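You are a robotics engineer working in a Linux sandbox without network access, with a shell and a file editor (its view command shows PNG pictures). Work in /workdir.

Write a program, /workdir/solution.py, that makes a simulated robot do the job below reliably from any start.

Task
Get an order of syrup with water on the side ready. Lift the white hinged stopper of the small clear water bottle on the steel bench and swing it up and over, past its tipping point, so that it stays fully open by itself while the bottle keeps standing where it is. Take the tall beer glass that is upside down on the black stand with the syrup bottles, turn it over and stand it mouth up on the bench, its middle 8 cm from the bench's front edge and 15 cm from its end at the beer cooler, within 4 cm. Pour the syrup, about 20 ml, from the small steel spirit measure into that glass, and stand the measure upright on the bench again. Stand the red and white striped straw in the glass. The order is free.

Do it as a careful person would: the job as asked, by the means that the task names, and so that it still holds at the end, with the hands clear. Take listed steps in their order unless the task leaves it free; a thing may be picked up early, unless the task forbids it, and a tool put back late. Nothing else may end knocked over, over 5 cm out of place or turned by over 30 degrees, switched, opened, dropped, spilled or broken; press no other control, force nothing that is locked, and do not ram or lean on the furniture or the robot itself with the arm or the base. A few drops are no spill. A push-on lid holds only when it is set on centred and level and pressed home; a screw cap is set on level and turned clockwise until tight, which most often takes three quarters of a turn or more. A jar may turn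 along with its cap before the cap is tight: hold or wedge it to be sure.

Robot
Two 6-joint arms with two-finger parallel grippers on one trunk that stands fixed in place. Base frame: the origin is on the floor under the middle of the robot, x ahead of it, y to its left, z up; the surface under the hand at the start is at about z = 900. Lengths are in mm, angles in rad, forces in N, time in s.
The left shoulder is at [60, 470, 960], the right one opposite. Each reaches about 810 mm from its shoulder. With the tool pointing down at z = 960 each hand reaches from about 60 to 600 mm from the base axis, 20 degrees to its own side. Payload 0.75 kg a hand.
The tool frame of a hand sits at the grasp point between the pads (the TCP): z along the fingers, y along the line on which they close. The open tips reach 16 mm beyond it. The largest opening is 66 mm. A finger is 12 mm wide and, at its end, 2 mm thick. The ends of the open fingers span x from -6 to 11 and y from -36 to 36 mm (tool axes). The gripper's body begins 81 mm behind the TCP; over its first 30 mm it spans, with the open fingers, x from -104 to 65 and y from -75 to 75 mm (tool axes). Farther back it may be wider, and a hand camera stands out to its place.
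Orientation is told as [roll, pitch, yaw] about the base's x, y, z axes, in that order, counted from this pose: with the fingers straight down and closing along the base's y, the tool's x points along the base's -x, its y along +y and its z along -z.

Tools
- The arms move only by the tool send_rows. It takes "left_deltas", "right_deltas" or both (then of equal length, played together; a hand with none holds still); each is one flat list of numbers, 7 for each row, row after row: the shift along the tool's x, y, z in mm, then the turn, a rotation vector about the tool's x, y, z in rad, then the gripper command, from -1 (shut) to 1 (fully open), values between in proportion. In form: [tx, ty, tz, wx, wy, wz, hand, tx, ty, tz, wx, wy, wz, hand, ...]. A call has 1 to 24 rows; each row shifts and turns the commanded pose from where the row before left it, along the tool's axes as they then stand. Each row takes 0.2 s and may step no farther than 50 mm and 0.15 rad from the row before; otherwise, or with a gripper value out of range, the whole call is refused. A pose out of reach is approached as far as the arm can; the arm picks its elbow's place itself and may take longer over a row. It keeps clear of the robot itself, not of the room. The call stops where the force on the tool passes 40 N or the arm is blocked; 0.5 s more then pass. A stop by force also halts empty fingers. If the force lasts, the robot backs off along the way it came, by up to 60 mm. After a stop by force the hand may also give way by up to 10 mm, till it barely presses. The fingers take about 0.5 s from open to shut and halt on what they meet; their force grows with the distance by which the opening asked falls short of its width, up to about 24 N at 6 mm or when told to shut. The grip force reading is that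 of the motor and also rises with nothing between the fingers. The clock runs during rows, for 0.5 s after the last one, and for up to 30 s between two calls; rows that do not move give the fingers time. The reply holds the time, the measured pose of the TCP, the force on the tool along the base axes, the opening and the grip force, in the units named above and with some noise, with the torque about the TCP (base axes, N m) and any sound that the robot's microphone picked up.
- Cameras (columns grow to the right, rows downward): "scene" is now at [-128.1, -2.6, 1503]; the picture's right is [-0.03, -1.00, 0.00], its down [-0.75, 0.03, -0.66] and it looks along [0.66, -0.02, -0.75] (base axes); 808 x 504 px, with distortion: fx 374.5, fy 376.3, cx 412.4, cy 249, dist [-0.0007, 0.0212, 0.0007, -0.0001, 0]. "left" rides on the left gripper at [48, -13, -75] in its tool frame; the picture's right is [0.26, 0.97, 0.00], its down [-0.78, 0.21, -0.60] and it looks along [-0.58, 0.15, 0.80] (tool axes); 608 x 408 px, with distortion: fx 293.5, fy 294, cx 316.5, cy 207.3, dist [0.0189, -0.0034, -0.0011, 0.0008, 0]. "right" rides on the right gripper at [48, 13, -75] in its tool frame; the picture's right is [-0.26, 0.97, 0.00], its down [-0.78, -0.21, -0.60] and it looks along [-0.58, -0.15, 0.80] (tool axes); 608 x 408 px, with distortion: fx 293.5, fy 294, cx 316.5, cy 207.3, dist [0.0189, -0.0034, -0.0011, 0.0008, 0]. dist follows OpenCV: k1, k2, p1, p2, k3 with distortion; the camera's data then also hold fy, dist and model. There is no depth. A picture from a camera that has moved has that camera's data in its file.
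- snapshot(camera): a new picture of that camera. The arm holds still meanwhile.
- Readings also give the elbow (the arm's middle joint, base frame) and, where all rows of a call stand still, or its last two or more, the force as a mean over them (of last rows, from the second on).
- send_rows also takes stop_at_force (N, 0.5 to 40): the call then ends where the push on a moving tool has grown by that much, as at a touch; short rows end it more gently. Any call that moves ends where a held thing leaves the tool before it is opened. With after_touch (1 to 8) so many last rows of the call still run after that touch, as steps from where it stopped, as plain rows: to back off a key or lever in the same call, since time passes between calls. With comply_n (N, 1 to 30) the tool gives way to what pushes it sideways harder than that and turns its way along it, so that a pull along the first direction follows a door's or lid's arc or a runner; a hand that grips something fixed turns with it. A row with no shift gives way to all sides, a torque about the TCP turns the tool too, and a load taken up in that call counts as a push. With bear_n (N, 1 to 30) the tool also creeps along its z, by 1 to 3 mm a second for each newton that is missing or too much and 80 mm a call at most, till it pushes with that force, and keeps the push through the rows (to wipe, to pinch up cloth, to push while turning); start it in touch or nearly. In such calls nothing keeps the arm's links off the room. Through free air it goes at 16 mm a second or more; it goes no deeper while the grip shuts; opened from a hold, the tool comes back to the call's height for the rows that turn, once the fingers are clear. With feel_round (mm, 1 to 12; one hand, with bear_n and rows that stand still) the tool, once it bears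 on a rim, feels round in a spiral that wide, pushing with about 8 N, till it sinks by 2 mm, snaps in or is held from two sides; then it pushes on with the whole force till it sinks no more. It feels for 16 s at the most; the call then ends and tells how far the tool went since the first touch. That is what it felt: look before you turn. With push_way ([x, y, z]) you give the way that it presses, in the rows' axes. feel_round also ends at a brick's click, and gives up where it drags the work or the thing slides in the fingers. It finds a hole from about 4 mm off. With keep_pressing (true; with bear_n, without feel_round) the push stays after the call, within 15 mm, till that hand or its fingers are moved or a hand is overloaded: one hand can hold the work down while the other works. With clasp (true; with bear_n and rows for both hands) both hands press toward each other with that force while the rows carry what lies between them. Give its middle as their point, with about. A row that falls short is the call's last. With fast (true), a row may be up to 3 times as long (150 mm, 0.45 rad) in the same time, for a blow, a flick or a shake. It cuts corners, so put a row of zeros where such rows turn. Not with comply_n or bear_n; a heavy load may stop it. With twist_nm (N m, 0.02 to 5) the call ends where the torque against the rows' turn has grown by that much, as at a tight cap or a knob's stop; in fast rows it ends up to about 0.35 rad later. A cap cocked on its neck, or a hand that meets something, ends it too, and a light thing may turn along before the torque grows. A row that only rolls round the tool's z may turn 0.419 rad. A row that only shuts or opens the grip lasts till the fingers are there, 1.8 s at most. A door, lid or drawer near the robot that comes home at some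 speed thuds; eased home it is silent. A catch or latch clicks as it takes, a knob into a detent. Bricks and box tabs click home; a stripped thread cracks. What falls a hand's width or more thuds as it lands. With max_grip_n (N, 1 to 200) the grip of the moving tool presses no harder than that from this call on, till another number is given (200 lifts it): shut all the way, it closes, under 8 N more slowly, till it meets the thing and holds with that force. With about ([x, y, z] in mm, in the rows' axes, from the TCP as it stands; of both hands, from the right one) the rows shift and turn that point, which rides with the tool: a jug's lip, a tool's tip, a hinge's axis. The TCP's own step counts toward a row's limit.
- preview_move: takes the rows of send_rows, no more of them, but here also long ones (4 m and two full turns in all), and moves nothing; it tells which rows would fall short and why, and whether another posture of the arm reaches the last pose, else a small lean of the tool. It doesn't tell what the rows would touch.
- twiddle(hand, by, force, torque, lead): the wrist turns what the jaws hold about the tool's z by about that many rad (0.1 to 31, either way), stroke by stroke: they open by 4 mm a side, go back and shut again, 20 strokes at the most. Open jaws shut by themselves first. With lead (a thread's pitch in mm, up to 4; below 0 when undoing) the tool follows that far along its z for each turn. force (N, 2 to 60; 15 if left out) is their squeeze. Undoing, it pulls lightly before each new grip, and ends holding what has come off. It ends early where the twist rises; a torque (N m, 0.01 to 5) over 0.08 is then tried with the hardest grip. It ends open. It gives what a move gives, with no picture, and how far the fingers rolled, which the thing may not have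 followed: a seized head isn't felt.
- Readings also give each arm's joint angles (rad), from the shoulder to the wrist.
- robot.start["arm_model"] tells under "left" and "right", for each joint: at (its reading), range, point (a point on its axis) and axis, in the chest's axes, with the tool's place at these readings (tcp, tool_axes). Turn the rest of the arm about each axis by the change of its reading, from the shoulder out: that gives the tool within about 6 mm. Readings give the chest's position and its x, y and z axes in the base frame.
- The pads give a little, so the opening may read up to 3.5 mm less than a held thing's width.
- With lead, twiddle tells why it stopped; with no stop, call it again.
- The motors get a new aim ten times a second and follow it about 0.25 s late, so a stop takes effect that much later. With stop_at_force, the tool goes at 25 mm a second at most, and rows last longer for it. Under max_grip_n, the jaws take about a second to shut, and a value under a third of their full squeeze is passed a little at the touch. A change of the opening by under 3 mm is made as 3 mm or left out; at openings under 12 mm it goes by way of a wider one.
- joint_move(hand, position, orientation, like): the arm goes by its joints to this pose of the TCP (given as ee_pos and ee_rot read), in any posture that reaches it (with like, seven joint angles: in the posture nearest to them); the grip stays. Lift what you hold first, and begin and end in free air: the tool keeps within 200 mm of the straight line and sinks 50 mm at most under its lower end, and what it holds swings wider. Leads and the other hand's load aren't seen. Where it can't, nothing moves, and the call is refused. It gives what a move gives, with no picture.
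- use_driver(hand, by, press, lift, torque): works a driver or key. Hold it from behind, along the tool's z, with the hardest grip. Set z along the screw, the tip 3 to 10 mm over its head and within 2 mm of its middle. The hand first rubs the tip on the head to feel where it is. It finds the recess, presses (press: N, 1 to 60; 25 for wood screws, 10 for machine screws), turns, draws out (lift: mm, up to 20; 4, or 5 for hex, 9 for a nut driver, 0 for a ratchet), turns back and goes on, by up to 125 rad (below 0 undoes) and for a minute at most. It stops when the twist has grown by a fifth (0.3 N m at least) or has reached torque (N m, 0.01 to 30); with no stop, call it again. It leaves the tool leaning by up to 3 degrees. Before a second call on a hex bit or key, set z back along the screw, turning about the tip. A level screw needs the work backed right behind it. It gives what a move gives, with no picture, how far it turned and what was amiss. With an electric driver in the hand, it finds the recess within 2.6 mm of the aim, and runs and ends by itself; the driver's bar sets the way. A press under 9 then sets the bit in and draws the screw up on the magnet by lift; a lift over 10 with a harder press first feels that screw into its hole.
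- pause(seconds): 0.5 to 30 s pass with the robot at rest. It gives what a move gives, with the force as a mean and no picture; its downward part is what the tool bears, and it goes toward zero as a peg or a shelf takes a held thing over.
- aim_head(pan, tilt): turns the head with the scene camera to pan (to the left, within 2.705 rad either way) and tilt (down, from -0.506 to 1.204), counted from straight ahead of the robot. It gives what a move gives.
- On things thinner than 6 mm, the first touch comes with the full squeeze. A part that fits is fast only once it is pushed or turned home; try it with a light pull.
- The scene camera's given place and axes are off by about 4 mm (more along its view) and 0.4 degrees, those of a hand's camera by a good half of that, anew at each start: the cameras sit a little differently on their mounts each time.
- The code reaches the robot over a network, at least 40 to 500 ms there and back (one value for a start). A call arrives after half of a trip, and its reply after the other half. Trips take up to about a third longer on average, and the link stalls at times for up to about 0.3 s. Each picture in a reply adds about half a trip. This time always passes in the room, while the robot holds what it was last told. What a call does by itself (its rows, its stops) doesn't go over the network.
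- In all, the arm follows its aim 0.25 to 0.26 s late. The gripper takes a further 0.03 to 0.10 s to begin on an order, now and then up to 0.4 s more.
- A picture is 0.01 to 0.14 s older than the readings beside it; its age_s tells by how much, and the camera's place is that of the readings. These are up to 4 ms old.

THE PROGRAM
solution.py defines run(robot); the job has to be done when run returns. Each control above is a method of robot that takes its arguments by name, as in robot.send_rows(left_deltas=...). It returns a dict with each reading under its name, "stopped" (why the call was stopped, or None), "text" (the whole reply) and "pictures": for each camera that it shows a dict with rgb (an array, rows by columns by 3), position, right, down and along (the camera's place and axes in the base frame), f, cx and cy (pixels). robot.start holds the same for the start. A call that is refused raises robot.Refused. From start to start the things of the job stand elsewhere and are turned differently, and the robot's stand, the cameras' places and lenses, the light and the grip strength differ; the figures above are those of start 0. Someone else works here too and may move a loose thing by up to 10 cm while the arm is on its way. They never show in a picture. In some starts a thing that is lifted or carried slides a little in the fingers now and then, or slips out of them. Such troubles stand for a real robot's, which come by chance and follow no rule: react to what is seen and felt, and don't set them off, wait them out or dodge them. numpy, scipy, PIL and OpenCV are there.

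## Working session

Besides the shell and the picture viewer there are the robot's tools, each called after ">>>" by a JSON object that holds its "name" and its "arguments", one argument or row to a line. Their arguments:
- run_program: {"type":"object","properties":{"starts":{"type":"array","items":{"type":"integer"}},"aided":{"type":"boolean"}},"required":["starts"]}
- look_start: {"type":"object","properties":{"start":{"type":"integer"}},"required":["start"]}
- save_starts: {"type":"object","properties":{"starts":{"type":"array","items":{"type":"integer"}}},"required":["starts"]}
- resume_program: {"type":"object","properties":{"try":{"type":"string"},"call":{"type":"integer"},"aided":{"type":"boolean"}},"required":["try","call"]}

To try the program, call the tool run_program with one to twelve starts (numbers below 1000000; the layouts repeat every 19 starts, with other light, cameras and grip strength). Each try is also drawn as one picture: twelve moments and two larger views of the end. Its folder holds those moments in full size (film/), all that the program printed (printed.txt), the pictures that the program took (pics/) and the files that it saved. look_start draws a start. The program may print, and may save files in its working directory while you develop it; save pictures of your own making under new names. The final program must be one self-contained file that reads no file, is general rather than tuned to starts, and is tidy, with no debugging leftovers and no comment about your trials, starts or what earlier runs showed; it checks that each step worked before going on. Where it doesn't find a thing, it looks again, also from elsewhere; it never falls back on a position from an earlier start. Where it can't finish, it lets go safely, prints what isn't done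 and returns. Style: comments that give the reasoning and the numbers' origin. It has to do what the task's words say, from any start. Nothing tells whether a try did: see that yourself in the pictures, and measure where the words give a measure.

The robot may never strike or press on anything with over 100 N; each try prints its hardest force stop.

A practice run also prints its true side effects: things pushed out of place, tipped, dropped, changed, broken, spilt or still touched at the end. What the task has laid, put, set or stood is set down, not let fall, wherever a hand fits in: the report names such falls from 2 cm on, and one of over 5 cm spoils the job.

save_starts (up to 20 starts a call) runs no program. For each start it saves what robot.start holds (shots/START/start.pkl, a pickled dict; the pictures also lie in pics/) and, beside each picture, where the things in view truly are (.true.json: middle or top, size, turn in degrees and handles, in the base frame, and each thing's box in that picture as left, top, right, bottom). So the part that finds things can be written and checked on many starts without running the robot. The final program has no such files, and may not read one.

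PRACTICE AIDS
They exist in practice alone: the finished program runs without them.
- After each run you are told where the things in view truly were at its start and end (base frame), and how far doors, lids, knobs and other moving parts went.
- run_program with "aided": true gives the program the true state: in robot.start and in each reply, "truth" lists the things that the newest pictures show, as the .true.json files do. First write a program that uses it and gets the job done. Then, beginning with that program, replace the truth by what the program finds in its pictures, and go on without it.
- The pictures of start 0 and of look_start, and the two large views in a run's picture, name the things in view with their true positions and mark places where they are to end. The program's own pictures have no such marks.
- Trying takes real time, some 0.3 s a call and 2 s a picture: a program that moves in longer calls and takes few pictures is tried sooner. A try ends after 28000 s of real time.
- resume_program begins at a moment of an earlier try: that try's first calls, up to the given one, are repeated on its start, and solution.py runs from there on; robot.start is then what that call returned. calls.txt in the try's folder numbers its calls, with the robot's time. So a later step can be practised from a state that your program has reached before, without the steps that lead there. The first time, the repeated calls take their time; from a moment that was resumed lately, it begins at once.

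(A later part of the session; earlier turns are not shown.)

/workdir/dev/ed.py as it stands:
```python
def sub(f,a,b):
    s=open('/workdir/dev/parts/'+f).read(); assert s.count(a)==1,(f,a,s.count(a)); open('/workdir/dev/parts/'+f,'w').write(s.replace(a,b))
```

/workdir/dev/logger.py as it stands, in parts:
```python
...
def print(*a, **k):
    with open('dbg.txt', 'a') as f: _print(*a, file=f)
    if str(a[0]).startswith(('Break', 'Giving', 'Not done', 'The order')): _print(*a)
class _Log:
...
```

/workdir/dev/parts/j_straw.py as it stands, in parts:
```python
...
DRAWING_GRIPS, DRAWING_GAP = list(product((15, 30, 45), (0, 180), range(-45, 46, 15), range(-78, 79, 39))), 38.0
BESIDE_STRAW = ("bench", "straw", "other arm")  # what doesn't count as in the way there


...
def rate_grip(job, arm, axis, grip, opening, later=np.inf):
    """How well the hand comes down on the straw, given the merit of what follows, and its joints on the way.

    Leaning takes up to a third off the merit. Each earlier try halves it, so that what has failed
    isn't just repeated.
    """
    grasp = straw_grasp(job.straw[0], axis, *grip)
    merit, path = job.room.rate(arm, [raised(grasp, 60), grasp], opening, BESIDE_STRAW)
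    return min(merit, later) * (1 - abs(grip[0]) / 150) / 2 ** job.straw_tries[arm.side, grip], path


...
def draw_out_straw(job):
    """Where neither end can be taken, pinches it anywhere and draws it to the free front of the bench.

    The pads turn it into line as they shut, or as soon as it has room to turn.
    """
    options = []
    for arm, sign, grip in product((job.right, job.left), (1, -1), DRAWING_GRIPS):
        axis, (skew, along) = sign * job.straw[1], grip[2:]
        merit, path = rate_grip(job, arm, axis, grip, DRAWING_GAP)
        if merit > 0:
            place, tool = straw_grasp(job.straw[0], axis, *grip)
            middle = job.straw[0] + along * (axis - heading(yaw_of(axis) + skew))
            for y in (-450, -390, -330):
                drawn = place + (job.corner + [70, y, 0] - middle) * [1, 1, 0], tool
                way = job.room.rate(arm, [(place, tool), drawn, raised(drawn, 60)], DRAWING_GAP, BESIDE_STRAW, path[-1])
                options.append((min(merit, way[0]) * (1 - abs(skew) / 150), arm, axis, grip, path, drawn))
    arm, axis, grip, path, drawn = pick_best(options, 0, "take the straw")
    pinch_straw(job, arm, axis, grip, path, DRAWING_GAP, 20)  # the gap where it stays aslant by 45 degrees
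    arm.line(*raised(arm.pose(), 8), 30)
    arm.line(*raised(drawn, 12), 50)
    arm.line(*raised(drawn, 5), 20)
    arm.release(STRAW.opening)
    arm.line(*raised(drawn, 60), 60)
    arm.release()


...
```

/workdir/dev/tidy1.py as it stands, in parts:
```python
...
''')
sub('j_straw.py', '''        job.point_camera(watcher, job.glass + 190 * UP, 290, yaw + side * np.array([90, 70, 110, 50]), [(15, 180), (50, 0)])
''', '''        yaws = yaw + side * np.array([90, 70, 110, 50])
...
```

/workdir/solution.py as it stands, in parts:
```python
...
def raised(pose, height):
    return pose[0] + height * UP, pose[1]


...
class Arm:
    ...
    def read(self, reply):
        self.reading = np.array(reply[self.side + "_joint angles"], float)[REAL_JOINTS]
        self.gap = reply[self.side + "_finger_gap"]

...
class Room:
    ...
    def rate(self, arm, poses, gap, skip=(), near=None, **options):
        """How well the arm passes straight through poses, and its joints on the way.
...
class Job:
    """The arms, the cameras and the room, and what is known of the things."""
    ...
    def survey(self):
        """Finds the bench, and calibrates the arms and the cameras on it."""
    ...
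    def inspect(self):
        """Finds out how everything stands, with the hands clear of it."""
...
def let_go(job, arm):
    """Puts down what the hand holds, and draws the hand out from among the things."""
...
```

```bash
cd /workdir/dev; python3 - <<'E'
from ed import sub
sub('j_straw.py','''BESIDE_STRAW = ("bench", "straw", "other arm")  # what doesn't count as in the way there
''','')
sub('j_straw.py','opening, BESIDE_STRAW)','opening, ("bench", "straw"))')
sub('j_straw.py','''                way = job.room.rate(arm, [(place, tool), drawn, raised(drawn, 60)], DRAWING_GAP, BESIDE_STRAW, path[-1])
                options.append((min(merit, way[0]) * (1 - abs(skew) / 150), arm, axis, grip, path, drawn))
''','''                poses = [(place, tool), drawn, raised(drawn, 60)]
                later = job.room.rate(arm, poses, DRAWING_GAP, ("bench", "straw"), path[-1])[0]
                options.append((min(merit, later) * (1 - abs(skew) / 150), arm, axis, grip, path, drawn))
''')
E
cat logger.py; cat build.py; cat > t_draw.py <<'E'
def run(robot):
    global DRAWING_GRIPS
    robot = _Log(robot); job = Job(robot); job.survey()
    sets = [[(45,180,45,a) for a in (78,-39)], [(30,180,-45,a) for a in (0,-39)], [(30,0,45,-78),(30,0,-45,-78)], [(45,0,-45,-78),(45,0,45,-78)],
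            [(15,0,30,0),(15,0,-30,0)], [(45,180,-30,78),(45,180,30,78)], [(30,180,-30,-78),(30,180,30,-78)]]
    for grips in sets:
        robot.tag='inspect'; job.inspect(); robot.tag='draw'
        T=robot.T.get('paper straw',{}); print('STEP truth', np.array(T.get('centre',[0,0,0]))-job.corner, T.get('yaw'), robot.last['time_s'])
        DRAWING_GRIPS=grips
        try: draw_out_straw(job)
        except (Trouble, robot.Refused) as trouble:
            print('Breaking off', trouble)
            for arm in job.arms.values(): let_go(job, arm)
    job.inspect()
E
python3 build.py t_draw.py; python3 -c "import ast;ast.parse(open('../solution.py').read())"
```

```text
# ---- development only: logs every call, saves and loads states ----
import pickle as _pk, time, sys
np.set_printoptions(precision=2, suppress=True, linewidth=200)
_print = print
def print(*a, **k):
    with open('dbg.txt', 'a') as f: _print(*a, file=f)
    if str(a[0]).startswith(('Break', 'Giving', 'Not done', 'The order')): _print(*a)
class _Log:
    def __init__(s, robot, calls=0):
        s._r = robot; s.Refused = robot.Refused; s.start = robot.start; s.tag = ''; s.calls = calls; s.T = {}; s.last = None
        s._add('start', {}, robot.start)
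    def _add(s, name, kw, r):
        e = dict(name=name, kw=kw, tag=s.tag, r={k: v for k, v in r.items() if k != 'text' or name in ('preview_move',) or r.get('stopped')})
        if 'pictures' in r:
            e['r']['pictures'] = {c: {k: v for k, v in p.items() if k != 'rgb'} for c, p in r['pictures'].items()}
        for t in r.get('truth', []): s.T[t['name']] = t
        if 'left_force' in r: s.last = r
        with open('log.pkl', 'ab') as f: _pk.dump(e, f)
    def __getattr__(s, name):
        def call(**kw):
            r = getattr(s._r, name)(**kw); s.calls += 1; s._add(name, kw, r); return r
        return call
class _P(_pk.Pickler):
    def persistent_id(s, o):
        if isinstance(o, type) and globals().get(o.__name__) is o and o.__module__ == __name__: return o.__name__
        if isinstance(o, _Log): return 'robot'
def _save(job):
    with open('state_%d.pkl' % job.robot.calls, 'wb') as f: _P(f).dump((job, job.robot.T))
    print('saved at call', job.robot.calls)
def _load(robot, path):
    class U(_pk.Unpickler):
        def persistent_load(s, name): return robot if name == 'robot' else globals()[name]
    job, T = U(open(path, 'rb')).load(); robot.T = {**T, **robot.T}
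    return job
def _resume(robot, calls, path):
    robot = _Log(robot, calls); job = _load(robot, '/workdir/runs/' + path); robot.tag = 'resumed'
    r = robot.pause(seconds=0.5)
    for arm in job.arms.values():
        arm.read(r); arm.command = arm._command_for(arm.joints)
    return job
# usage: build.py [--final] [dev-tail.py ...]  -> writes /workdir/solution.py
import glob,sys
args=sys.argv[1:]
src='\n\n\n'.join(open(f).read().strip('\n') for f in sorted(glob.glob('/workdir/dev/parts/*.py')))+'\n'
if '--final' in args:
    args.remove('--final'); src=''.join(l for l in src.splitlines(True) if not l.rstrip().endswith('#D'))
for f in args: src+='\n\n'+open(f).read()
open('/workdir/solution.py','w').write(src)
compile(src,'solution','exec'); print(len(src.splitlines()),'lines')
1992 lines
```

```bash
cd /workdir/dev; python3 build.py logger.py t_draw.py
```

```text
2034 lines
```

>>> {"name": "run_program", "arguments": {
  "starts": [3,11,0,7],
  "aided": true
}}

```text
start 3: the program ran to its end; ended at 393 s after 194 calls; force stops 0; side effects: none; picture: runs/049_start3/film.png
truly, at the start (base frame, mm): swing stopper middle [498.0, 30.0, 1143.0], turned to 0.0 degrees (shut 0.0, open 125.0); tall beer glass middle [588.0, 501.0, 979.0], turned 75.0 degrees; steel work bench top [670.0, -410.0, 900.0], turned -90.0 degrees; spirit measure middle [535.0, 261.0, 944.0], turned -91.0 degrees; paper straw middle [431.0, -44.0, 903.0], turned -7.0 degrees; black steel stand middle [784.0, 670.0, 450.0], turned -90.0 degrees; water flow lever middle [485.0, 613.0, 1274.0], turned to 80.0 degrees (shut 0.0, open 90.0); faceted tumbler middle [446.0, 651.0, 1021.0], turned -80.0 degrees; paper towel middle [469.0, 688.0, 971.0], its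 own corners [[396.0, 825.0, 973.0], [396.0, 569.0, 947.0], [542.0, 562.0, 950.0], [542.0, 825.0, 974.0]], 96% lying open; drip tray grid middle [469.0, 701.0, 970.0], turned -90.0 degrees; syrup bottle cap middle [666.0, 481.0, 1206.0], turned -48.0 degrees; peach syrup bottle middle [666.0, 481.0, 1058.0], turned -48.0 degrees; bar spoon middle [585.0, -310.0, 904.0], turned -90.0 degrees; braided beer hose middle [452.0, 562.0, 768.0]; card reader cancel key middle [605.0, 256.0, 925.0], slid to -0.0 (shut 0.0, open 2.0); card reader seven key middle [621.0, 258.0, 928.0], slid to -0.0 (shut 0.0, open 2.0)
truly, at the end (base frame, mm): swing stopper middle [498.0, 30.0, 1143.0], turned to 0.0 degrees (shut 0.0, open 125.0); tall beer glass middle [588.0, 501.0, 979.0], turned 75.0 degrees; spirit measure middle [535.0, 261.0, 944.0], turned -91.0 degrees; paper straw middle [381.0, -124.0, 903.0], turned -9.0 degrees; black steel stand middle [784.0, 670.0, 450.0], turned -90.0 degrees; small water bottle middle [500.0, 30.0, 1023.0], turned -90.0 degrees; syrup bottle cap middle [666.0, 481.0, 1206.0], turned -48.0 degrees; card reader cancel key middle [605.0, 256.0, 925.0], slid to -0.0 (shut 0.0, open 2.0); card reader zero key middle [607.0, 240.0, 925.0], slid to -0.0 (shut 0.0, open 2.0); card reader seven key middle [621.0, 258.0, 928.0], slid to -0.0 (shut 0.0, open 2.0); card reader enter key middle [609.0, 223.0, 925.0], slid to -0.0 (shut 0.0, open 2.0); card reader eight key middle [623.0, 242.0, 928.0], slid to -0.0 (shut 0.0, open 2.0); chilled water tap handle middle [453.0, 648.0, 1339.0], turned to 0.0 degrees (shut 0.0, open 48.0); card reader four key middle [637.0, 261.0, 931.0], slid to -0.0 (shut 0.0, open 2.0); peach syrup bottle middle [666.0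, 481.0, 1058.0], turned -48.0 degrees; card reader nine key middle [626.0, 226.0, 928.0], slid to -0.0 (shut 0.0, open 2.0)
truly, parts that move: swing stopper turns from 0 (shut) to 125 (open) degrees: 0 at the start, 0 to 0 on the way, 0 at the end; water flow lever turns from 0 (shut) to 90 (open) degrees: 80 at the start, 80 to 80 on the way, 80 at the end; card reader cancel key slides from 0 (shut) to 2 (open) mm: -0 at the start, -0 to -0 on the way, -0 at the end; card reader seven key slides from 0 (shut) to 2 (open) mm: -0 at the start, -0 to -0 on the way, -0 at the end; chilled water tap handle turns from 0 (shut) to 48 (open) degrees: 0 at the start, 0 to 0 on the way, 0 at the end; beer tap handle turns from 0 (shut) to 48 (open) degrees: 0 at the start, 0 to 0 on the way, 0 at the end; card reader zero key slides from 0 (shut) to 2 (open) mm: -0 at the start, -0 to -0 on the way, -0 at the end; card reader enter key slides from 0 (shut) to 2 (open) mm: -0 at the start, -0 to -0 on the way, -0 at the end
Breaking off the right arm was stopped: stopped in row 2 (right hand): the held thing left the tool; the commanded pose is now the measured one
Breaking off the straw isn't where it was
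Breaking off the right arm was stopped: stopped in row 2 (right hand): the held thing left the tool; the commanded pose is now the measured one
Breaking off the right arm was stopped: stopped in row 1 (right hand): the held thing left the tool; the commanded pose is now the measured one

start 11: the program ran to its end; ended at 377 s after 194 calls; force stops 0; side effects: none; picture: runs/049_start11/film.png
truly, at the start (base frame, mm): swing stopper middle [548.0, -20.0, 1143.0], turned to 0.0 degrees (shut 0.0, open 125.0); tall beer glass middle [638.0, 451.0, 979.0], turned 75.0 degrees; steel work bench top [720.0, -460.0, 900.0], turned -90.0 degrees; spirit measure middle [557.0, 175.0, 944.0], turned -104.0 degrees; paper straw middle [499.0, -156.0, 903.0], turned -39.0 degrees; black steel stand middle [834.0, 620.0, 450.0], turned -90.0 degrees; faceted tumbler middle [496.0, 601.0, 1021.0], turned -80.0 degrees; water flow lever middle [535.0, 563.0, 1274.0], turned to 80.0 degrees (shut 0.0, open 90.0); chilled water tap handle middle [503.0, 598.0, 1339.0], turned to 0.0 degrees (shut 0.0, open 48.0); paper towel middle [519.0, 638.0, 971.0], its own corners [[446.0, 775.0, 973.0], [446.0, 519.0, 947.0], [592.0, 512.0, 950.0], [592.0, 775.0, 974.0]], 96% lying open; drip tray grid middle [519.0, 651.0, 970.0], turned -90.0 degrees; beer tap handle middle [503.0, 683.0, 1345.0], turned to 0.0 degrees (shut 0.0, open 48.0); syrup bottle cap middle [716.0, 431.0, 1206.0], turned -48.0 degrees; bar spoon middle [635.0, -360.0, 904.0], turned -90.0 degrees; peach syrup bottle middle [716.0, 431.0, 1058.0], turned -48.0 degrees; braided beer hose middle [502.0, 512.0, 768.0]
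truly, at the end (base frame, mm): swing stopper middle [548.0, -20.0, 1143.0], turned to 0.0 degrees (shut 0.0, open 125.0); tall beer glass middle [638.0, 451.0, 979.0], turned 75.0 degrees; spirit measure middle [557.0, 175.0, 944.0], turned -104.0 degrees; paper straw middle [436.0, -150.0, 903.0], turned -28.0 degrees; black steel stand middle [834.0, 620.0, 450.0], turned -90.0 degrees; small water bottle middle [550.0, -20.0, 1023.0], turned -90.0 degrees; syrup bottle cap middle [716.0, 431.0, 1206.0], turned -48.0 degrees; card reader cancel key middle [655.0, 206.0, 925.0], slid to -0.0 (shut 0.0, open 2.0); card reader zero key middle [657.0, 190.0, 925.0], slid to -0.0 (shut 0.0, open 2.0); card reader seven key middle [671.0, 208.0, 928.0], slid to -0.0 (shut 0.0, open 2.0); card reader enter key middle [659.0, 173.0, 925.0], slid to -0.0 (shut 0.0, open 2.0); card reader eight key middle [673.0, 192.0, 928.0], slid to -0.0 (shut 0.0, open 2.0); card reader four key middle [687.0, 211.0, 931.0], slid to -0.0 (shut 0.0, open 2.0); peach syrup bottle middle [716.0, 431.0, 1058.0], turned -48.0 degrees; card reader nine key middle [676.0, 176.0, 928.0], slid to -0.0 (shut 0.0, open 2.0); chilled water tap handle middle [503.0, 598.0, 1339.0], turned to 0.0 degrees (shut 0.0, open 48.0)
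truly, parts that move: swing stopper turns from 0 (shut) to 125 (open) degrees: 0 at the start, 0 to 0 on the way, 0 at the end; water flow lever turns from 0 (shut) to 90 (open) degrees: 80 at the start, 80 to 80 on the way, 80 at the end; chilled water tap handle turns from 0 (shut) to 48 (open) degrees: 0 at the start, 0 to 0 on the way, 0 at the end; beer tap handle turns from 0 (shut) to 48 (open) degrees: 0 at the start, 0 to 0 on the way, 0 at the end; card reader eight key slides from 0 (shut) to 2 (open) mm: -0 at the start, -0 to -0 on the way, -0 at the end; card reader cancel key slides from 0 (shut) to 2 (open) mm: -0 at the start, -0 to -0 on the way, -0 at the end; card reader zero key slides from 0 (shut) to 2 (open) mm: -0 at the start, -0 to -0 on the way, -0 at the end; card reader enter key slides from 0 (shut) to 2 (open) mm: -0 at the start, -0 to -0 on the way, -0 at the end
Breaking off the right arm was stopped: stopped in row 2 (right hand): the held thing left the tool; the commanded pose is now the measured one
Breaking off the right arm was stopped: stopped in row 2 (right hand): the held thing left the tool; the commanded pose is now the measured one
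Breaking off the right arm was stopped: stopped in row 2 (right hand): the held thing left the tool; the commanded pose is now the measured one
Breaking off the right arm was stopped: stopped in row 2 (right hand): the held thing left the tool; the commanded pose is now the measured one

start 0: the program ran to its end; ended at 435 s after 188 calls; force stops 0; side effects: none; picture: runs/049_start0/film.png
truly, at the start (base frame, mm): swing stopper middle [448.0, -70.0, 1143.0], turned to 0.0 degrees (shut 0.0, open 125.0); tall beer glass middle [538.0, 401.0, 979.0], turned 75.0 degrees; steel work bench top [620.0, -510.0, 900.0], turned -90.0 degrees; spirit measure middle [501.0, 23.0, 944.0], turned -48.0 degrees; paper straw middle [313.0, -32.0, 903.0], turned -31.0 degrees; black steel stand middle [733.0, 570.0, 450.0], turned -90.0 degrees; water flow lever middle [435.0, 513.0, 1274.0], turned to 80.0 degrees (shut 0.0, open 90.0); faceted tumbler middle [396.0, 551.0, 1021.0], turned -80.0 degrees; paper towel middle [419.0, 588.0, 971.0], its own corners [[346.0, 725.0, 973.0], [346.0, 469.0, 947.0], [492.0, 462.0, 950.0], [492.0, 725.0, 974.0]], 96% lying open; drip tray grid middle [419.0, 601.0, 970.0], turned -90.0 degrees; syrup bottle cap middle [616.0, 381.0, 1206.0], turned -48.0 degrees; bar spoon middle [535.0, -410.0, 904.0], turned -90.0 degrees; peach syrup bottle middle [616.0, 381.0, 1058.0], turned -48.0 degrees; braided beer hose middle [402.0, 462.0, 768.0]; tongs middle [625.0, -486.0, 915.0], turned -90.0 degrees; bucket bail middle [356.0, 595.0, 771.0], turned to -0.0 degrees (shut 0.0, open 170.0)
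truly, at the end (base frame, mm): swing stopper middle [458.0, -72.0, 1143.0], turned to 0.0 degrees (shut 0.0, open 125.0); tall beer glass middle [538.0, 401.0, 979.0], turned 75.0 degrees; spirit measure middle [501.0, 23.0, 944.0], turned -48.0 degrees; paper straw middle [335.0, -215.0, 903.0], turned -51.0 degrees; black steel stand middle [733.0, 570.0, 450.0], turned -90.0 degrees; small water bottle middle [460.0, -72.0, 1023.0], turned -88.0 degrees; syrup bottle cap middle [616.0, 381.0, 1206.0], turned -48.0 degrees; card reader cancel key middle [555.0, 156.0, 925.0], slid to -0.0 (shut 0.0, open 2.0); card reader zero key middle [557.0, 140.0, 925.0], slid to -0.0 (shut 0.0, open 2.0); card reader seven key middle [571.0, 158.0, 928.0], slid to -0.0 (shut 0.0, open 2.0); card reader enter key middle [559.0, 123.0, 925.0], slid to -0.0 (shut 0.0, open 2.0); card reader eight key middle [573.0, 142.0, 928.0], slid to -0.0 (shut 0.0, open 2.0); chilled water tap handle middle [403.0, 548.0, 1339.0], turned to 0.0 degrees (shut 0.0, open 48.0); card reader four key middle [587.0, 161.0, 931.0], slid to -0.0 (shut 0.0, open 2.0); peach syrup bottle middle [616.0, 381.0, 1058.0], turned -48.0 degrees; card reader nine key middle [576.0, 126.0, 928.0], slid to -0.0 (shut 0.0, open 2.0)
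truly, parts that move: swing stopper turns from 0 (shut) to 125 (open) degrees: 0 at the start, 0 to 0 on the way, 0 at the end; water flow lever turns from 0 (shut) to 90 (open) degrees: 80 at the start, 80 to 80 on the way, 80 at the end; bucket bail turns from 0 (shut) to 170 (open) degrees: -0 at the start, -0 to -0 on the way, -0 at the end; chilled water tap handle turns from 0 (shut) to 48 (open) degrees: 0 at the start, 0 to 0 on the way, 0 at the end; beer tap handle turns from 0 (shut) to 48 (open) degrees: 0 at the start, 0 to 0 on the way, 0 at the end; card reader cancel key slides from 0 (shut) to 2 (open) mm: -0 at the start, -0 to -0 on the way, -0 at the end; top drawer slides from 0 (shut) to 475 (open) mm: 0 at the start, 0 to 0 on the way, 0 at the end; card reader zero key slides from 0 (shut) to 2 (open) mm: -0 at the start, -0 to -0 on the way, -0 at the end
Breaking off the straw isn't where it was
Breaking off the right arm was stopped: stopped in row 2 (right hand): the held thing left the tool; the commanded pose is now the measured one

start 7: the program ran to its end; ended at 373 s after 192 calls; force stops 0; side effects: none; picture: runs/049_start7/film.png
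truly, at the start (base frame, mm): swing stopper middle [448.0, 30.0, 1143.0], turned to 0.0 degrees (shut 0.0, open 125.0); tall beer glass middle [538.0, 501.0, 979.0], turned 75.0 degrees; steel work bench top [620.0, -410.0, 900.0], turned -90.0 degrees; spirit measure middle [363.0, 100.0, 944.0], turned -124.0 degrees; paper straw middle [419.0, -93.0, 903.0], turned -167.0 degrees; black steel stand middle [733.0, 670.0, 450.0], turned -90.0 degrees; faceted tumbler middle [396.0, 651.0, 1021.0], turned -80.0 degrees; paper towel middle [419.0, 688.0, 971.0], its own corners [[346.0, 825.0, 973.0], [346.0, 569.0, 947.0], [492.0, 562.0, 950.0], [492.0, 825.0, 974.0]], 96% lying open; syrup bottle cap middle [616.0, 481.0, 1206.0], turned -48.0 degrees; peach syrup bottle middle [616.0, 481.0, 1058.0], turned -48.0 degrees; bar spoon middle [535.0, -310.0, 904.0], turned -90.0 degrees; syrup bottle cap middle [701.0, 482.0, 1206.0], turned -28.0 degrees; card reader cancel key middle [555.0, 256.0, 925.0], slid to -0.0 (shut 0.0, open 2.0); card reader seven key middle [571.0, 258.0, 928.0], slid to -0.0 (shut 0.0, open 2.0); braided beer hose middle [402.0, 562.0, 768.0]; card reader zero key middle [557.0, 240.0, 925.0], slid to -0.0 (shut 0.0, open 2.0)
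truly, at the end (base frame, mm): swing stopper middle [448.0, 30.0, 1143.0], turned to 0.0 degrees (shut 0.0, open 125.0); tall beer glass middle [538.0, 501.0, 979.0], turned 75.0 degrees; spirit measure middle [363.0, 100.0, 944.0], turned -124.0 degrees; paper straw middle [298.0, -192.0, 903.0], turned 90.0 degrees; black steel stand middle [733.0, 670.0, 450.0], turned -90.0 degrees; small water bottle middle [450.0, 30.0, 1023.0], turned -90.0 degrees; syrup bottle cap middle [616.0, 481.0, 1206.0], turned -48.0 degrees; card reader cancel key middle [555.0, 256.0, 925.0], slid to -0.0 (shut 0.0, open 2.0); card reader zero key middle [557.0, 240.0, 925.0], slid to -0.0 (shut 0.0, open 2.0); card reader seven key middle [571.0, 258.0, 928.0], slid to -0.0 (shut 0.0, open 2.0); card reader enter key middle [559.0, 223.0, 925.0], slid to -0.0 (shut 0.0, open 2.0); card reader eight key middle [573.0, 242.0, 928.0], slid to -0.0 (shut 0.0, open 2.0); chilled water tap handle middle [403.0, 648.0, 1339.0], turned to 0.0 degrees (shut 0.0, open 48.0); peach syrup bottle middle [616.0, 481.0, 1058.0], turned -48.0 degrees; card reader four key middle [587.0, 261.0, 931.0], slid to -0.0 (shut 0.0, open 2.0); card reader nine key middle [576.0, 226.0, 928.0], slid to -0.0 (shut 0.0, open 2.0)
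truly, parts that move: swing stopper turns from 0 (shut) to 125 (open) degrees: 0 at the start, 0 to 0 on the way, 0 at the end; card reader cancel key slides from 0 (shut) to 2 (open) mm: -0 at the start, -0 to -0 on the way, -0 at the end; card reader seven key slides from 0 (shut) to 2 (open) mm: -0 at the start, -0 to -0 on the way, -0 at the end; card reader zero key slides from 0 (shut) to 2 (open) mm: -0 at the start, -0 to -0 on the way, -0 at the end; chilled water tap handle turns from 0 (shut) to 48 (open) degrees: 0 at the start, 0 to 0 on the way, 0 at the end; beer tap handle turns from 0 (shut) to 48 (open) degrees: 0 at the start, 0 to 0 on the way, 0 at the end; card reader enter key slides from 0 (shut) to 2 (open) mm: -0 at the start, -0 to -0 on the way, -0 at the end; card reader eight key slides from 0 (shut) to 2 (open) mm: -0 at the start, -0 to -0 on the way, -0 at the end
Breaking off the right arm was stopped: stopped in row 2 (right hand): the held thing left the tool; the commanded pose is now the measured one
Breaking off the right arm was stopped: stopped in row 2 (right hand): the held thing left the tool; the commanded pose is now the measured one
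Breaking off the right arm was stopped: stopped in row 2 (right hand): the held thing left the tool; the commanded pose is now the measured one
```

```bash
cd /workdir/dev; cp final_g.py ../solution.py; for s in 3 11 0 7; do echo "=== $s"; grep -E "STEP|straw plan|straw again|pinched|touch|Breaking|plan take" ../runs/049_start$s/dbg.txt | cut -c1-170; done
```

```text
=== 3
STEP truth [ 113. -377.    3.] -7.0 94.8
   plan take the straw merit 13.8
   straw plan right [-0.99  0.13  0.  ] (45, 180, 45, 78)
   straw again [2.31 0.66 0.  ] [-0.99  0.13  0.  ] 0.91
   touch 0.0 0.39 [-0.35  0.39  0.39] [-0.7, 3.2, 3.9]
   touch 4.0 2.71 [-0.4   1.71 -1.29] [-0.3, 4.1, 7.2]
   touch 8.0 5.65 [-0.21  2.28 -2.35] [-1.9, -1.6, 9.4]
   pinched 7.8
Breaking off the right arm was stopped: stopped in row 2 (right hand): the held thing left the tool; the commanded pose is now the measured one
STEP truth [ 114. -371.    3.] -4.0 140.4
   plan take the straw merit 7.5
   straw plan right [ 1.   -0.07 -0.  ] (30, 180, -45, -39)
   straw again [ 33.19 -89.71   0.  ] [-1.    0.05  0.  ] 0.72
Breaking off the straw isn't where it was
STEP truth [ 146. -461.    3.] -3.0 171.4
   plan take the straw merit 16.8
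   straw plan right [ 1.   -0.06 -0.  ] (30, 0, -45, -78)
   straw again [-0.15  0.61  0.  ] [-1.    0.06  0.  ] 0.77
   touch 0.0 -0.4 [-1.63  1.59 -0.4 ] [4.0, 2.8, 5.0]
   touch 4.0 3.27 [-0.75  1.39 -0.73] [-0.7, -1.0, 10.1]
   touch 8.0 6.85 [-0.54  1.32 -1.15] [9.9, 4.2, 18.4]
   pinched 9.3
STEP truth [ 145. -478.    3.] -16.0 217.9
   plan take the straw merit 14.7
   straw plan right [ 0.96 -0.29 -0.  ] (45, 0, -45, -78)
   straw again [4.01 0.52 0.  ] [-0.97  0.26  0.  ] 0.73
   touch 0.0 -0.06 [ 0.53 -0.1  -0.06] [4.6, 1.3, 6.2]
   touch 4.0 2.67 [ 0.88 -0.15 -1.33] [8.5, 0.3, 9.7]
   touch 8.0 6.97 [ 0.92  0.29 -1.03] [0.9, -4.9, 13.0]
   pinched 7.8
Breaking off the right arm was stopped: stopped in row 2 (right hand): the held thing left the tool; the commanded pose is now the measured one
STEP truth [ 140. -491.    3.] -26.0 256.7
   plan take the straw merit 21.6
   straw plan right [-0.9   0.45  0.  ] (15, 0, 30, 0)
   straw again [ 4.95 -1.61  0.  ] [-0.9   0.43  0.  ] 1.0
   touch 0.0 0.11 [0.19 1.15 0.11] [3.5, 2.9, 6.9]
   touch 4.0 3.01 [ 0.19  1.31 -0.99] [7.2, 5.5, 14.6]
   touch 8.0 6.9 [ 0.02  0.79 -1.1 ] [3.0, 3.9, 18.7]
Breaking off the right arm was stopped: stopped in row 1 (right hand): the held thing left the tool; the commanded pose is now the measured one
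STEP truth [ 140. -492.    3.] 5.0 295.4
   plan take the straw merit 16.8
   straw plan right [-1.   -0.09 -0.  ] (45, 180, -30, 78)
   straw again [ 3.86 -0.04  0.  ] [1.   0.08 0.  ] 0.95
   touch 0.0 0.77 [ 0.71 -0.71  0.77] [0.2, 3.7, 5.5]
   touch 4.0 2.89 [ 0.99 -0.79 -1.11] [-1.8, -0.4, 8.3]
   touch 8.0 6.55 [ 0.77 -0.67 -1.45] [-1.6, 0.1, 12.0]
   pinched 6.5
STEP truth [  68. -439.    3.] -23.0 340.9
   plan take the straw merit 19.2
   straw plan right [-0.92  0.4   0.  ] (30, 180, 30, -78)
   straw again [ 1.26 -0.16  0.  ] [-0.92  0.39  0.  ] 0.99
   touch 0.0 -0.0 [ 0.33 -1.12 -0.  ] [3.3, 2.7, 5.8]
   touch 4.0 2.89 [ 0.08 -0.44 -1.11] [-2.6, -0.8, 9.9]
   touch 8.0 7.29 [ 0.76 -0.39 -0.71] [-4.2, -1.9, 11.8]
   pinched 0.0
=== 11
STEP truth [ 137. -445.    3.] -39.0 90.4
   plan take the straw merit 14.7
   straw plan right [-0.78  0.63  0.  ] (45, 180, 45, 78)
   straw again [ 0.19 -0.42  0.  ] [-0.78  0.63  0.  ] 0.76
   touch 0.0 -0.36 [-0.9   1.15 -0.36] [2.2, 2.5, 6.4]
   touch 4.0 2.6 [-0.54  1.01 -1.4 ] [1.8, 5.3, 9.4]
   touch 8.0 6.71 [-0.22  1.8  -1.29] [-3.4, 2.7, 12.8]
   pinched 9.9
Breaking off the right arm was stopped: stopped in row 2 (right hand): the held thing left the tool; the commanded pose is now the measured one
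STEP truth [ 144. -436.    3.] -30.0 133.6
   plan take the straw merit 16.8
   straw plan right [ 0.86 -0.5  -0.  ] (30, 180, -45, -39)
   straw again [-0.38 -0.86  0.  ] [-0.86  0.52  0.  ] 0.72
   touch 0.0 0.06 [ 0.81 -1.01  0.06] [4.6, 1.3, 6.1]
   touch 4.0 4.35 [ 1.05 -0.44  0.35] [-9.8, -6.6, 4.3]
   pinched 15.0
STEP truth [ 140. -438.    3.] -32.0 181.6
   plan take the straw merit 16.8
   straw plan right [-0.85  0.53  0.  ] (30, 0, 45, -78)
   straw again [ 4.02 -1.88  0.  ] [-0.85  0.53  0.  ] 0.99
   touch 0.0 -0.34 [ 0.26  0.1  -0.34] [-0.7, -0.2, 6.2]
   touch 4.0 4.76 [0.95 0.5  0.76] [6.1, 4.5, 13.3]
   pinched 6.0
Breaking off the right arm was stopped: stopped in row 2 (right hand): the held thing left the tool; the commanded pose is now the measured one
STEP truth [ 130. -464.    3.] -13.0 217.1
   plan take the straw merit 14.7
   straw plan right [ 0.97 -0.22 -0.  ] (45, 0, -45, -78)
   straw again [-3.88 -0.09  0.  ] [-0.97  0.24  0.  ] 0.73
   touch 0.0 0.52 [-0.49  0.26  0.52] [0.6, 1.6, 4.5]
   touch 4.0 3.51 [-0.53 -0.29 -0.49] [-1.8, -1.9, 8.6]
   pinched 5.7
Breaking off the right arm was stopped: stopped in row 2 (right hand): the held thing left the tool; the commanded pose is now the measured one
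STEP truth [ 127. -478.    3.] -22.0 256.2
   plan take the straw merit 21.6
   straw plan right [-0.93  0.38  0.  ] (15, 0, 30, 0)
   straw again [ 5.13 -1.88  0.  ] [-0.93  0.37  0.  ] 0.99
   touch 0.0 0.45 [-0.43  1.52  0.45] [0.2, 2.0, 8.2]
   touch 4.0 3.85 [-0.49  1.18 -0.15] [7.3, 6.8, 15.0]
   pinched 5.0
STEP truth [  61. -451.    3.] 8.0 297.5
   plan take the straw merit 16.8
   straw plan right [-0.99 -0.14 -0.  ] (45, 180, -30, 78)
   straw again [ 2.23 -0.47  0.  ] [0.99 0.15 0.  ] 0.96
   touch 0.0 -0.39 [-0.38  0.6  -0.39] [-0.5, 2.4, 4.7]
   pinched 5.0
STEP truth [  69. -448.    3.] -22.0 338.1
   plan take the straw merit 19.2
   straw plan right [-0.93  0.37  0.  ] (30, 180, -30, -78)
   straw again [-0.02 -0.06  0.  ] [-0.93  0.37  0.  ] 0.95
   touch 0.0 0.81 [-0.62 -0.05  0.81] [-2.2, -2.0, 3.6]
   touch 4.0 3.83 [ 0.51  0.72 -0.17] [3.6, 6.4, 8.7]
   pinched 6.9
Breaking off the right arm was stopped: stopped in row 2 (right hand): the held thing left the tool; the commanded pose is now the measured one
=== 0
STEP truth [  51. -268.    3.] -31.0 104.9
   plan take the straw merit 14.7
   straw plan right [-0.85  0.53  0.  ] (45, 180, 45, 78)
   straw again [ 0.47 -1.84  0.  ] [-0.85  0.52  0.  ] 0.95
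   touch 0.0 -0.38 [-0.69 -0.4  -0.38] [-0.7, 2.6, 5.8]
   pinched 5.0
STEP truth [  79. -447.    3.] 13.0 162.6
   plan take the straw merit 16.8
   straw plan right [0.97 0.22 0.  ] (30, 180, -45, 0)
   straw again [-0.14  0.03  0.  ] [0.97 0.23 0.  ] 0.92
   touch 0.0 0.58 [-0.8  -0.23  0.58] [1.8, 0.6, 6.0]
   touch 4.0 2.9 [-0.57  0.17 -1.1 ] [3.7, 0.9, 11.2]
   touch 8.0 6.49 [-0.64 -0.12 -1.51] [3.7, 1.0, 16.2]
   pinched 14.9
STEP truth [  79. -454.    3.] 12.0 216.1
   plan take the straw merit 16.8
   straw plan right [0.98 0.2  0.  ] (30, 0, -45, -78)
   straw again [0.77 0.34 0.  ] [0.98 0.21 0.  ] 1.0
   touch 0.0 3.59 [-0.04  0.21  3.59] [7.3, -0.5, 19.0]
   pinched 5.0
STEP truth [  72. -451.    3.] -33.0 259.3
   plan take the straw merit 14.7
   straw plan right [ 0.84 -0.55 -0.  ] (45, 0, -45, -78)
   straw again [-2.27  6.69  0.  ] [-0.87  0.5   0.  ] 0.72
   touch 0.0 4.64 [-0.01  0.76  4.64] [-0.3, -5.7, 14.4]
   pinched 5.0
STEP truth [  75. -455.    3.] -76.0 299.6
   plan take the straw merit 21.6
   straw plan right [-0.23  0.97  0.  ] (15, 0, 30, 0)
   straw again [  8.51 -86.14   0.  ] [-0.21  0.98  0.  ] 0.84
Breaking off the straw isn't where it was
STEP truth [  82. -539.    3.] -76.0 334.9
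   plan take the straw merit 16.8
   straw plan right [-0.23  0.97  0.  ] (45, 180, 30, 78)
   straw again [-0.89 -0.17  0.  ] [-0.22  0.97  0.  ] 0.76
   touch 0.0 -1.05 [-0.28 -0.84 -1.05] [0.0, 2.5, 5.3]
   touch 4.0 2.5 [ 0.46 -0.49 -1.5 ] [-3.9, -4.8, 9.2]
   touch 8.0 6.15 [ 0.42 -0.04 -1.85] [-3.0, -1.7, 17.0]
   pinched 6.1
STEP truth [  71. -452.    3.] -47.0 382.9
   plan take the straw merit 19.2
   straw plan right [-0.67  0.74  0.  ] (30, 180, -30, -78)
   straw again [-0.33  1.09  0.  ] [-0.68  0.74  0.  ] 0.98
   touch 0.0 -0.1 [ 0.2  -0.61 -0.1 ] [2.0, 2.1, 6.5]
   touch 4.0 2.54 [ 0.    0.07 -1.46] [4.0, 4.5, 11.9]
   touch 8.0 6.22 [ 0.59  0.23 -1.78] [-3.0, 0.8, 17.4]
   pinched 9.4
Breaking off the right arm was stopped: stopped in row 2 (right hand): the held thing left the tool; the commanded pose is now the measured one
=== 7
STEP truth [ 155. -436.    3.] -167.0 90.5
   plan take the straw merit 4.7
   straw plan right [-0.97 -0.22 -0.  ] (45, 180, 45, -39)
   straw again [2.62 0.74 0.  ] [0.97 0.23 0.  ] 0.98
   touch 0.0 -1.58 [-0.49 -0.83 -1.58] [-5.4, -3.8, 4.7]
   touch 4.0 2.52 [-0.5  -0.1  -1.48] [-1.9, -1.5, 8.1]
   touch 8.0 5.98 [ 0.8  -0.43 -2.02] [-1.3, -3.7, 11.2]
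   pinched 16.1
STEP truth [ 156. -438.    3.] -167.0 141.7
   plan take the straw merit 7.4
   straw plan right [-0.97 -0.24 -0.  ] (30, 180, -45, 0)
   straw again [ 3.03 -0.03  0.  ] [0.97 0.24 0.  ] 0.91
   touch 0.0 -1.17 [-0.93 -0.17 -1.17] [2.5, 6.1, 7.8]
   touch 4.0 3.21 [-0.31 -0.43 -0.79] [-6.4, -6.9, 6.3]
   touch 8.0 6.7 [-0.28 -0.47 -1.3 ] [2.0, 9.8, 15.8]
   pinched 12.4
STEP truth [ 145. -480.    3.] 157.0 183.3
   plan take the straw merit 16.8
   straw plan right [ 0.92 -0.4  -0.  ] (30, 0, -45, -78)
   straw again [ 2.34 -2.46  0.  ] [-0.92  0.4   0.  ] 0.76
   touch 0.0 0.4 [-0.   -0.46  0.4 ] [0.6, 2.3, 5.8]
   touch 4.0 3.36 [ 1.08 -0.65 -0.64] [4.6, 1.4, 12.4]
   touch 8.0 7.03 [ 1.36 -0.27 -0.97] [4.9, -2.2, 18.6]
   pinched 9.8
Breaking off the right arm was stopped: stopped in row 2 (right hand): the held thing left the tool; the commanded pose is now the measured one
STEP truth [ 121. -512.    3.] 130.0 221.7
   plan take the straw merit 14.7
   straw plan right [-0.65  0.76  0.  ] (45, 0, 45, -78)
   straw again [ 2.31 -3.21  0.  ] [-0.65  0.76  0.  ] 0.93
   touch 0.0 0.13 [-0.09  0.59  0.13] [1.3, 2.4, 5.7]
   touch 4.0 3.28 [-0.27  1.31 -0.72] [-3.6, -0.9, 11.0]
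   touch 8.0 7.27 [-0.35  1.49 -0.73] [-8.4, 0.6, 16.9]
   pinched 8.5
Breaking off the right arm was stopped: stopped in row 2 (right hand): the held thing left the tool; the commanded pose is now the measured one
STEP truth [ 112. -521.    3.] 139.0 260.1
   plan take the straw merit 21.6
   straw plan right [-0.76  0.65  0.  ] (15, 0, 30, 0)
   straw again [-0.32  1.23  0.  ] [-0.77  0.64  0.  ] 0.99
   touch 0.0 0.8 [-0.36  1.42  0.8 ] [1.0, 1.5, 5.6]
   touch 4.0 3.39 [-0.12  1.48 -0.61] [1.2, 6.9, 16.7]
   touch 8.0 7.17 [-0.35  1.42 -0.83] [-1.9, 5.0, 20.3]
   pinched 5.0
STEP truth [  65. -452.    3.] 169.0 303.8
   plan take the straw merit 16.8
   straw plan right [-0.98  0.17  0.  ] (45, 180, -30, 78)
   straw again [-0.03 -0.57  0.  ] [-0.98  0.17  0.  ] 0.98
   touch 0.0 4.52 [-0.06  0.23  4.52] [-1.7, 2.2, 10.3]
   pinched 0.0
STEP truth [  17. -536.    3.] 100.0 338.5
   plan take the straw merit 19.2
   straw plan right [-0.19  0.98  0.  ] (30, 180, -30, -78)
   straw again [-0.32  0.69  0.  ] [-0.18  0.98  0.  ] 0.97
   touch 0.0 -0.31 [-0.12  0.02 -0.31] [1.7, 1.9, 5.2]
   touch 4.0 4.15 [0.18 0.35 0.15] [3.4, 5.0, 16.8]
   pinched 7.6
Breaking off the right arm was stopped: stopped in row 2 (right hand): the held thing left the tool; the commanded pose is now the measured one
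```

```bash
cd /workdir/dev; sed -n 1,150p parts/j_straw.py
```

```text
# --- The straw -----------------------------------------------------------------------------

STRAW_FORCE = 8.0  # more would crush the paper
STRAW_DEPTH = GLASS.height - GLASS_FLOOR - 5  # it is let go 5 over the glass's floor
# Grips as (lean away from the straw, roll). The second lot pinch it with a corner of the pads or
# show the camera less of it, so they are for when it lies close to the bottle or the glass.
STRAW_GRIPS = [[(0, 0), (15, 0), (-15, 0)],
               [(30, 0), (45, 0), (0, 180), (15, 180), (-15, 180), (30, 180), (45, 180)]]
# Grips that only serve to draw it out, with a skew to it and a place along it besides. Aslant
# by 45 degrees it needs 27 between the fingertips, and some more for errors.
DRAWING_GRIPS, DRAWING_GAP = list(product((15, 30, 45), (0, 180), range(-45, 46, 15), range(-78, 79, 39))), 38.0


def inserting_poses(job, foot, axis, yaw, depths):
    """The hand's poses for the straw's foot at these depths under the rim; foot and axis are in tool axes.

    The straw passes through the middle of the mouth. It enters at a slant, which spares the arm
    60 of its reach, and straightens so that its foot stays within 9 of the glass's axis.
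    """
    poses = []
    for depth in depths:
        slant = min(np.radians(20), np.arctan2(9, depth))
        tool = level(yaw, axis, np.degrees(slant))
        tip = job.glass + (GLASS.height - depth) * UP + max(depth, 0) * np.tan(slant) * heading(yaw)
        poses.append((tip - tool @ foot, tool))
    return poses


def insertion(job, arm, foot, axis):
    """The best heading for putting the straw in, as (merit, yaw, joints over the glass)."""
    options = [(-np.inf, None, None)]
    for yaw in yaw_of(job.glass - arm.model_points[1]) + np.array([-25, -15, -35, 15, 25, 35]):
        poses = inserting_poses(job, foot, axis, yaw, [-35, 0, 25, 60, 100, STRAW_DEPTH])
        merit, path = job.room.rate(arm, poses + [back(poses[-1], 60)], STRAW.opening, ("other arm",), load=NO_LOAD)
        if path:  # a nearly straight elbow trails and sags more, and has no reach left for corrections
            options.append((merit - 80 * max(0.0, 0.9 - np.min(path, 0)[2]), yaw, path[0]))
    return max(options, key=lambda option: option[0])


def straw_grasp(middle, axis, lean, roll, skew=0, along=STRAW.grip - STRAW.height / 2):
    """The pose with the fingertips on the bench, astride the straw, so far along axis from its middle."""
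    tool = aim(yaw_of(-axis) + skew, 90 - lean, roll)
    return middle + along * axis - tool @ STRAW.seat, tool


def rate_grip(job, arm, axis, grip, opening, later=np.inf):
    """How well the hand comes down on the straw, given the merit of what follows, and its joints on the way.

    Leaning takes up to a third off the merit. Each earlier try halves it, so that what has failed
    isn't just repeated.
    """
    grasp = straw_grasp(job.straw[0], axis, *grip)
    merit, path = job.room.rate(arm, [raised(grasp, 60), grasp], opening, ("bench", "straw"))
    return min(merit, later) * (1 - abs(grip[0]) / 150) / 2 ** job.straw_tries[arm.side, grip], path


def plan_straw(job):
    """The hand, the end and the grip with the most room for taking the straw and for putting it in."""
    (middle, way), options = job.straw, []
    for grips in STRAW_GRIPS:
        for arm, grip in product((job.right, job.left), grips):
            place, tool = straw_grasp(middle, way, *grip)
            later = insertion(job, arm, tool.T @ (middle - STRAW.height / 2 * way - place), tool.T @ way)[0]
            for axis in (way, -way):
                merit, path = rate_grip(job, arm, axis, grip, STRAW.opening, later + 8)
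                options.append((merit, arm, axis, grip, path))
        if max(option[0] for option in options) >= 8:
            break
    return max(options, key=lambda option: option[0])


def pinch_straw(job, arm, axis, grip, path, opening, gap):
    """Shuts the fingers on the lying straw, to this gap or less; returns its middle and axis as last seen."""
    middle = job.straw[0]
    print('   straw plan', arm.side, axis, grip)  #D
    job.straw_tries[arm.side, grip] += 1
    arm.set_gap(opening)
    job.room.travel(arm, path[0])
    arm.line(*raised(straw_grasp(middle, axis, *grip), 20), 50)
    seen, way, score = find_lying_straw(job.look("scene", arm.side), job.corner)
    print('   straw again', seen - middle, way, round(score, 2))  #D
    way *= np.sign(way @ axis)
    if score < SIGHTED["straw"] or np.linalg.norm(seen - middle) > MOVED or angle_between(way, axis) > 10:
        raise Trouble("the straw isn't where it was")
    grasp = straw_grasp(seen, way, *grip)
    if grasp[0][0] > job.corner[0] + 5 and grasp[0][1] < job.corner[1] - 5:
        arm.touch_down(*raised(grasp, 6 * abs(grasp[1][2, 0])), 8)  # leaning tips, 12 wide, meet it by a corner
    else:  # the end overhangs; only the fingertips meet, so any deeper the straw would be squeezed out
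        arm.touch_down(*raised(grasp, -2), 0)
    for _ in range(5):  # the light grip can't drag the tips over the bench, so the hand eases off till they shut
        if arm.set_gap(0, STRAW_FORCE, 5) <= gap:
            break
        arm.line(*raised(arm.pose(), 0.7), 10, learn=0)
    print('   pinched', arm.gap)  #D
    return seen, way


def draw_out_straw(job):
    """Where neither end can be taken, pinches it anywhere and draws it to the free front of the bench.

    The pads turn it into line as they shut, or as soon as it has room to turn.
    """
    options = []
    for arm, sign, grip in product((job.right, job.left), (1, -1), DRAWING_GRIPS):
        axis, (skew, along) = sign * job.straw[1], grip[2:]
        merit, path = rate_grip(job, arm, axis, grip, DRAWING_GAP)
        if merit > 0:
            place, tool = straw_grasp(job.straw[0], axis, *grip)
            middle = job.straw[0] + along * (axis - heading(yaw_of(axis) + skew))
            for y in (-450, -390, -330):
                drawn = place + (job.corner + [70, y, 0] - middle) * [1, 1, 0], tool
                poses = [(place, tool), drawn, raised(drawn, 60)]
                later = job.room.rate(arm, poses, DRAWING_GAP, ("bench", "straw"), path[-1])[0]
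                options.append((min(merit, later) * (1 - abs(skew) / 150), arm, axis, grip, path, drawn))
    arm, axis, grip, path, drawn = pick_best(options, 0, "take the straw")
    pinch_straw(job, arm, axis, grip, path, DRAWING_GAP, 20)  # the gap where it stays aslant by 45 degrees
    arm.line(*raised(arm.pose(), 8), 30)
    arm.line(*raised(drawn, 12), 50)
    arm.line(*raised(drawn, 5), 20)
    arm.release(STRAW.opening)
    arm.line(*raised(drawn, 60), 60)
    arm.release()


def watch_straw(arm, views):
    """Sees from the side how the straw lies in the fingers; tells whether it has slid."""
    before = arm.foot
    foot, axis, score = find_held_straw(views, *arm.held(), arm.pose()[1])
    print('   watch', foot - arm.held()[0], angle_between(axis, arm.held()[1]), round(score, 2), arm.robot.T.get('paper straw', {}).get('centre'))  #D
    if score >= SIGHTED["straw"]:
        arm.hold(STRAW, foot, axis)
    return np.linalg.norm(arm.foot - before) > 10


def stand_straw(job):
    """The holding hand hides the straw from its own camera and the scene's, so the other hand watches."""
    merit, arm, *plan = plan_straw(job)
    print('   straw merit', merit)  #D
    if merit < 4:
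        return draw_out_straw(job)
    middle, axis = pinch_straw(job, arm, *plan, STRAW.opening, STRAW.gaps[1])
    arm.take(STRAW, middle - STRAW.height / 2 * axis, axis, STRAW_FORCE)
    arm.line(*raised(arm.pose(), 60), 60)
    watcher, side = (job.left, -1) if arm is job.right else (job.right, 1)
    yaw, joints = pick_best([insertion(job, arm, arm.foot, arm.axis)], -5, "put the straw in")
    job.room.travel(arm, joints)
    with suppress(Trouble):  # its lookout shows the straw too, only less squarely
        yaws = yaw + side * np.array([90, 70, 110, 50])
```

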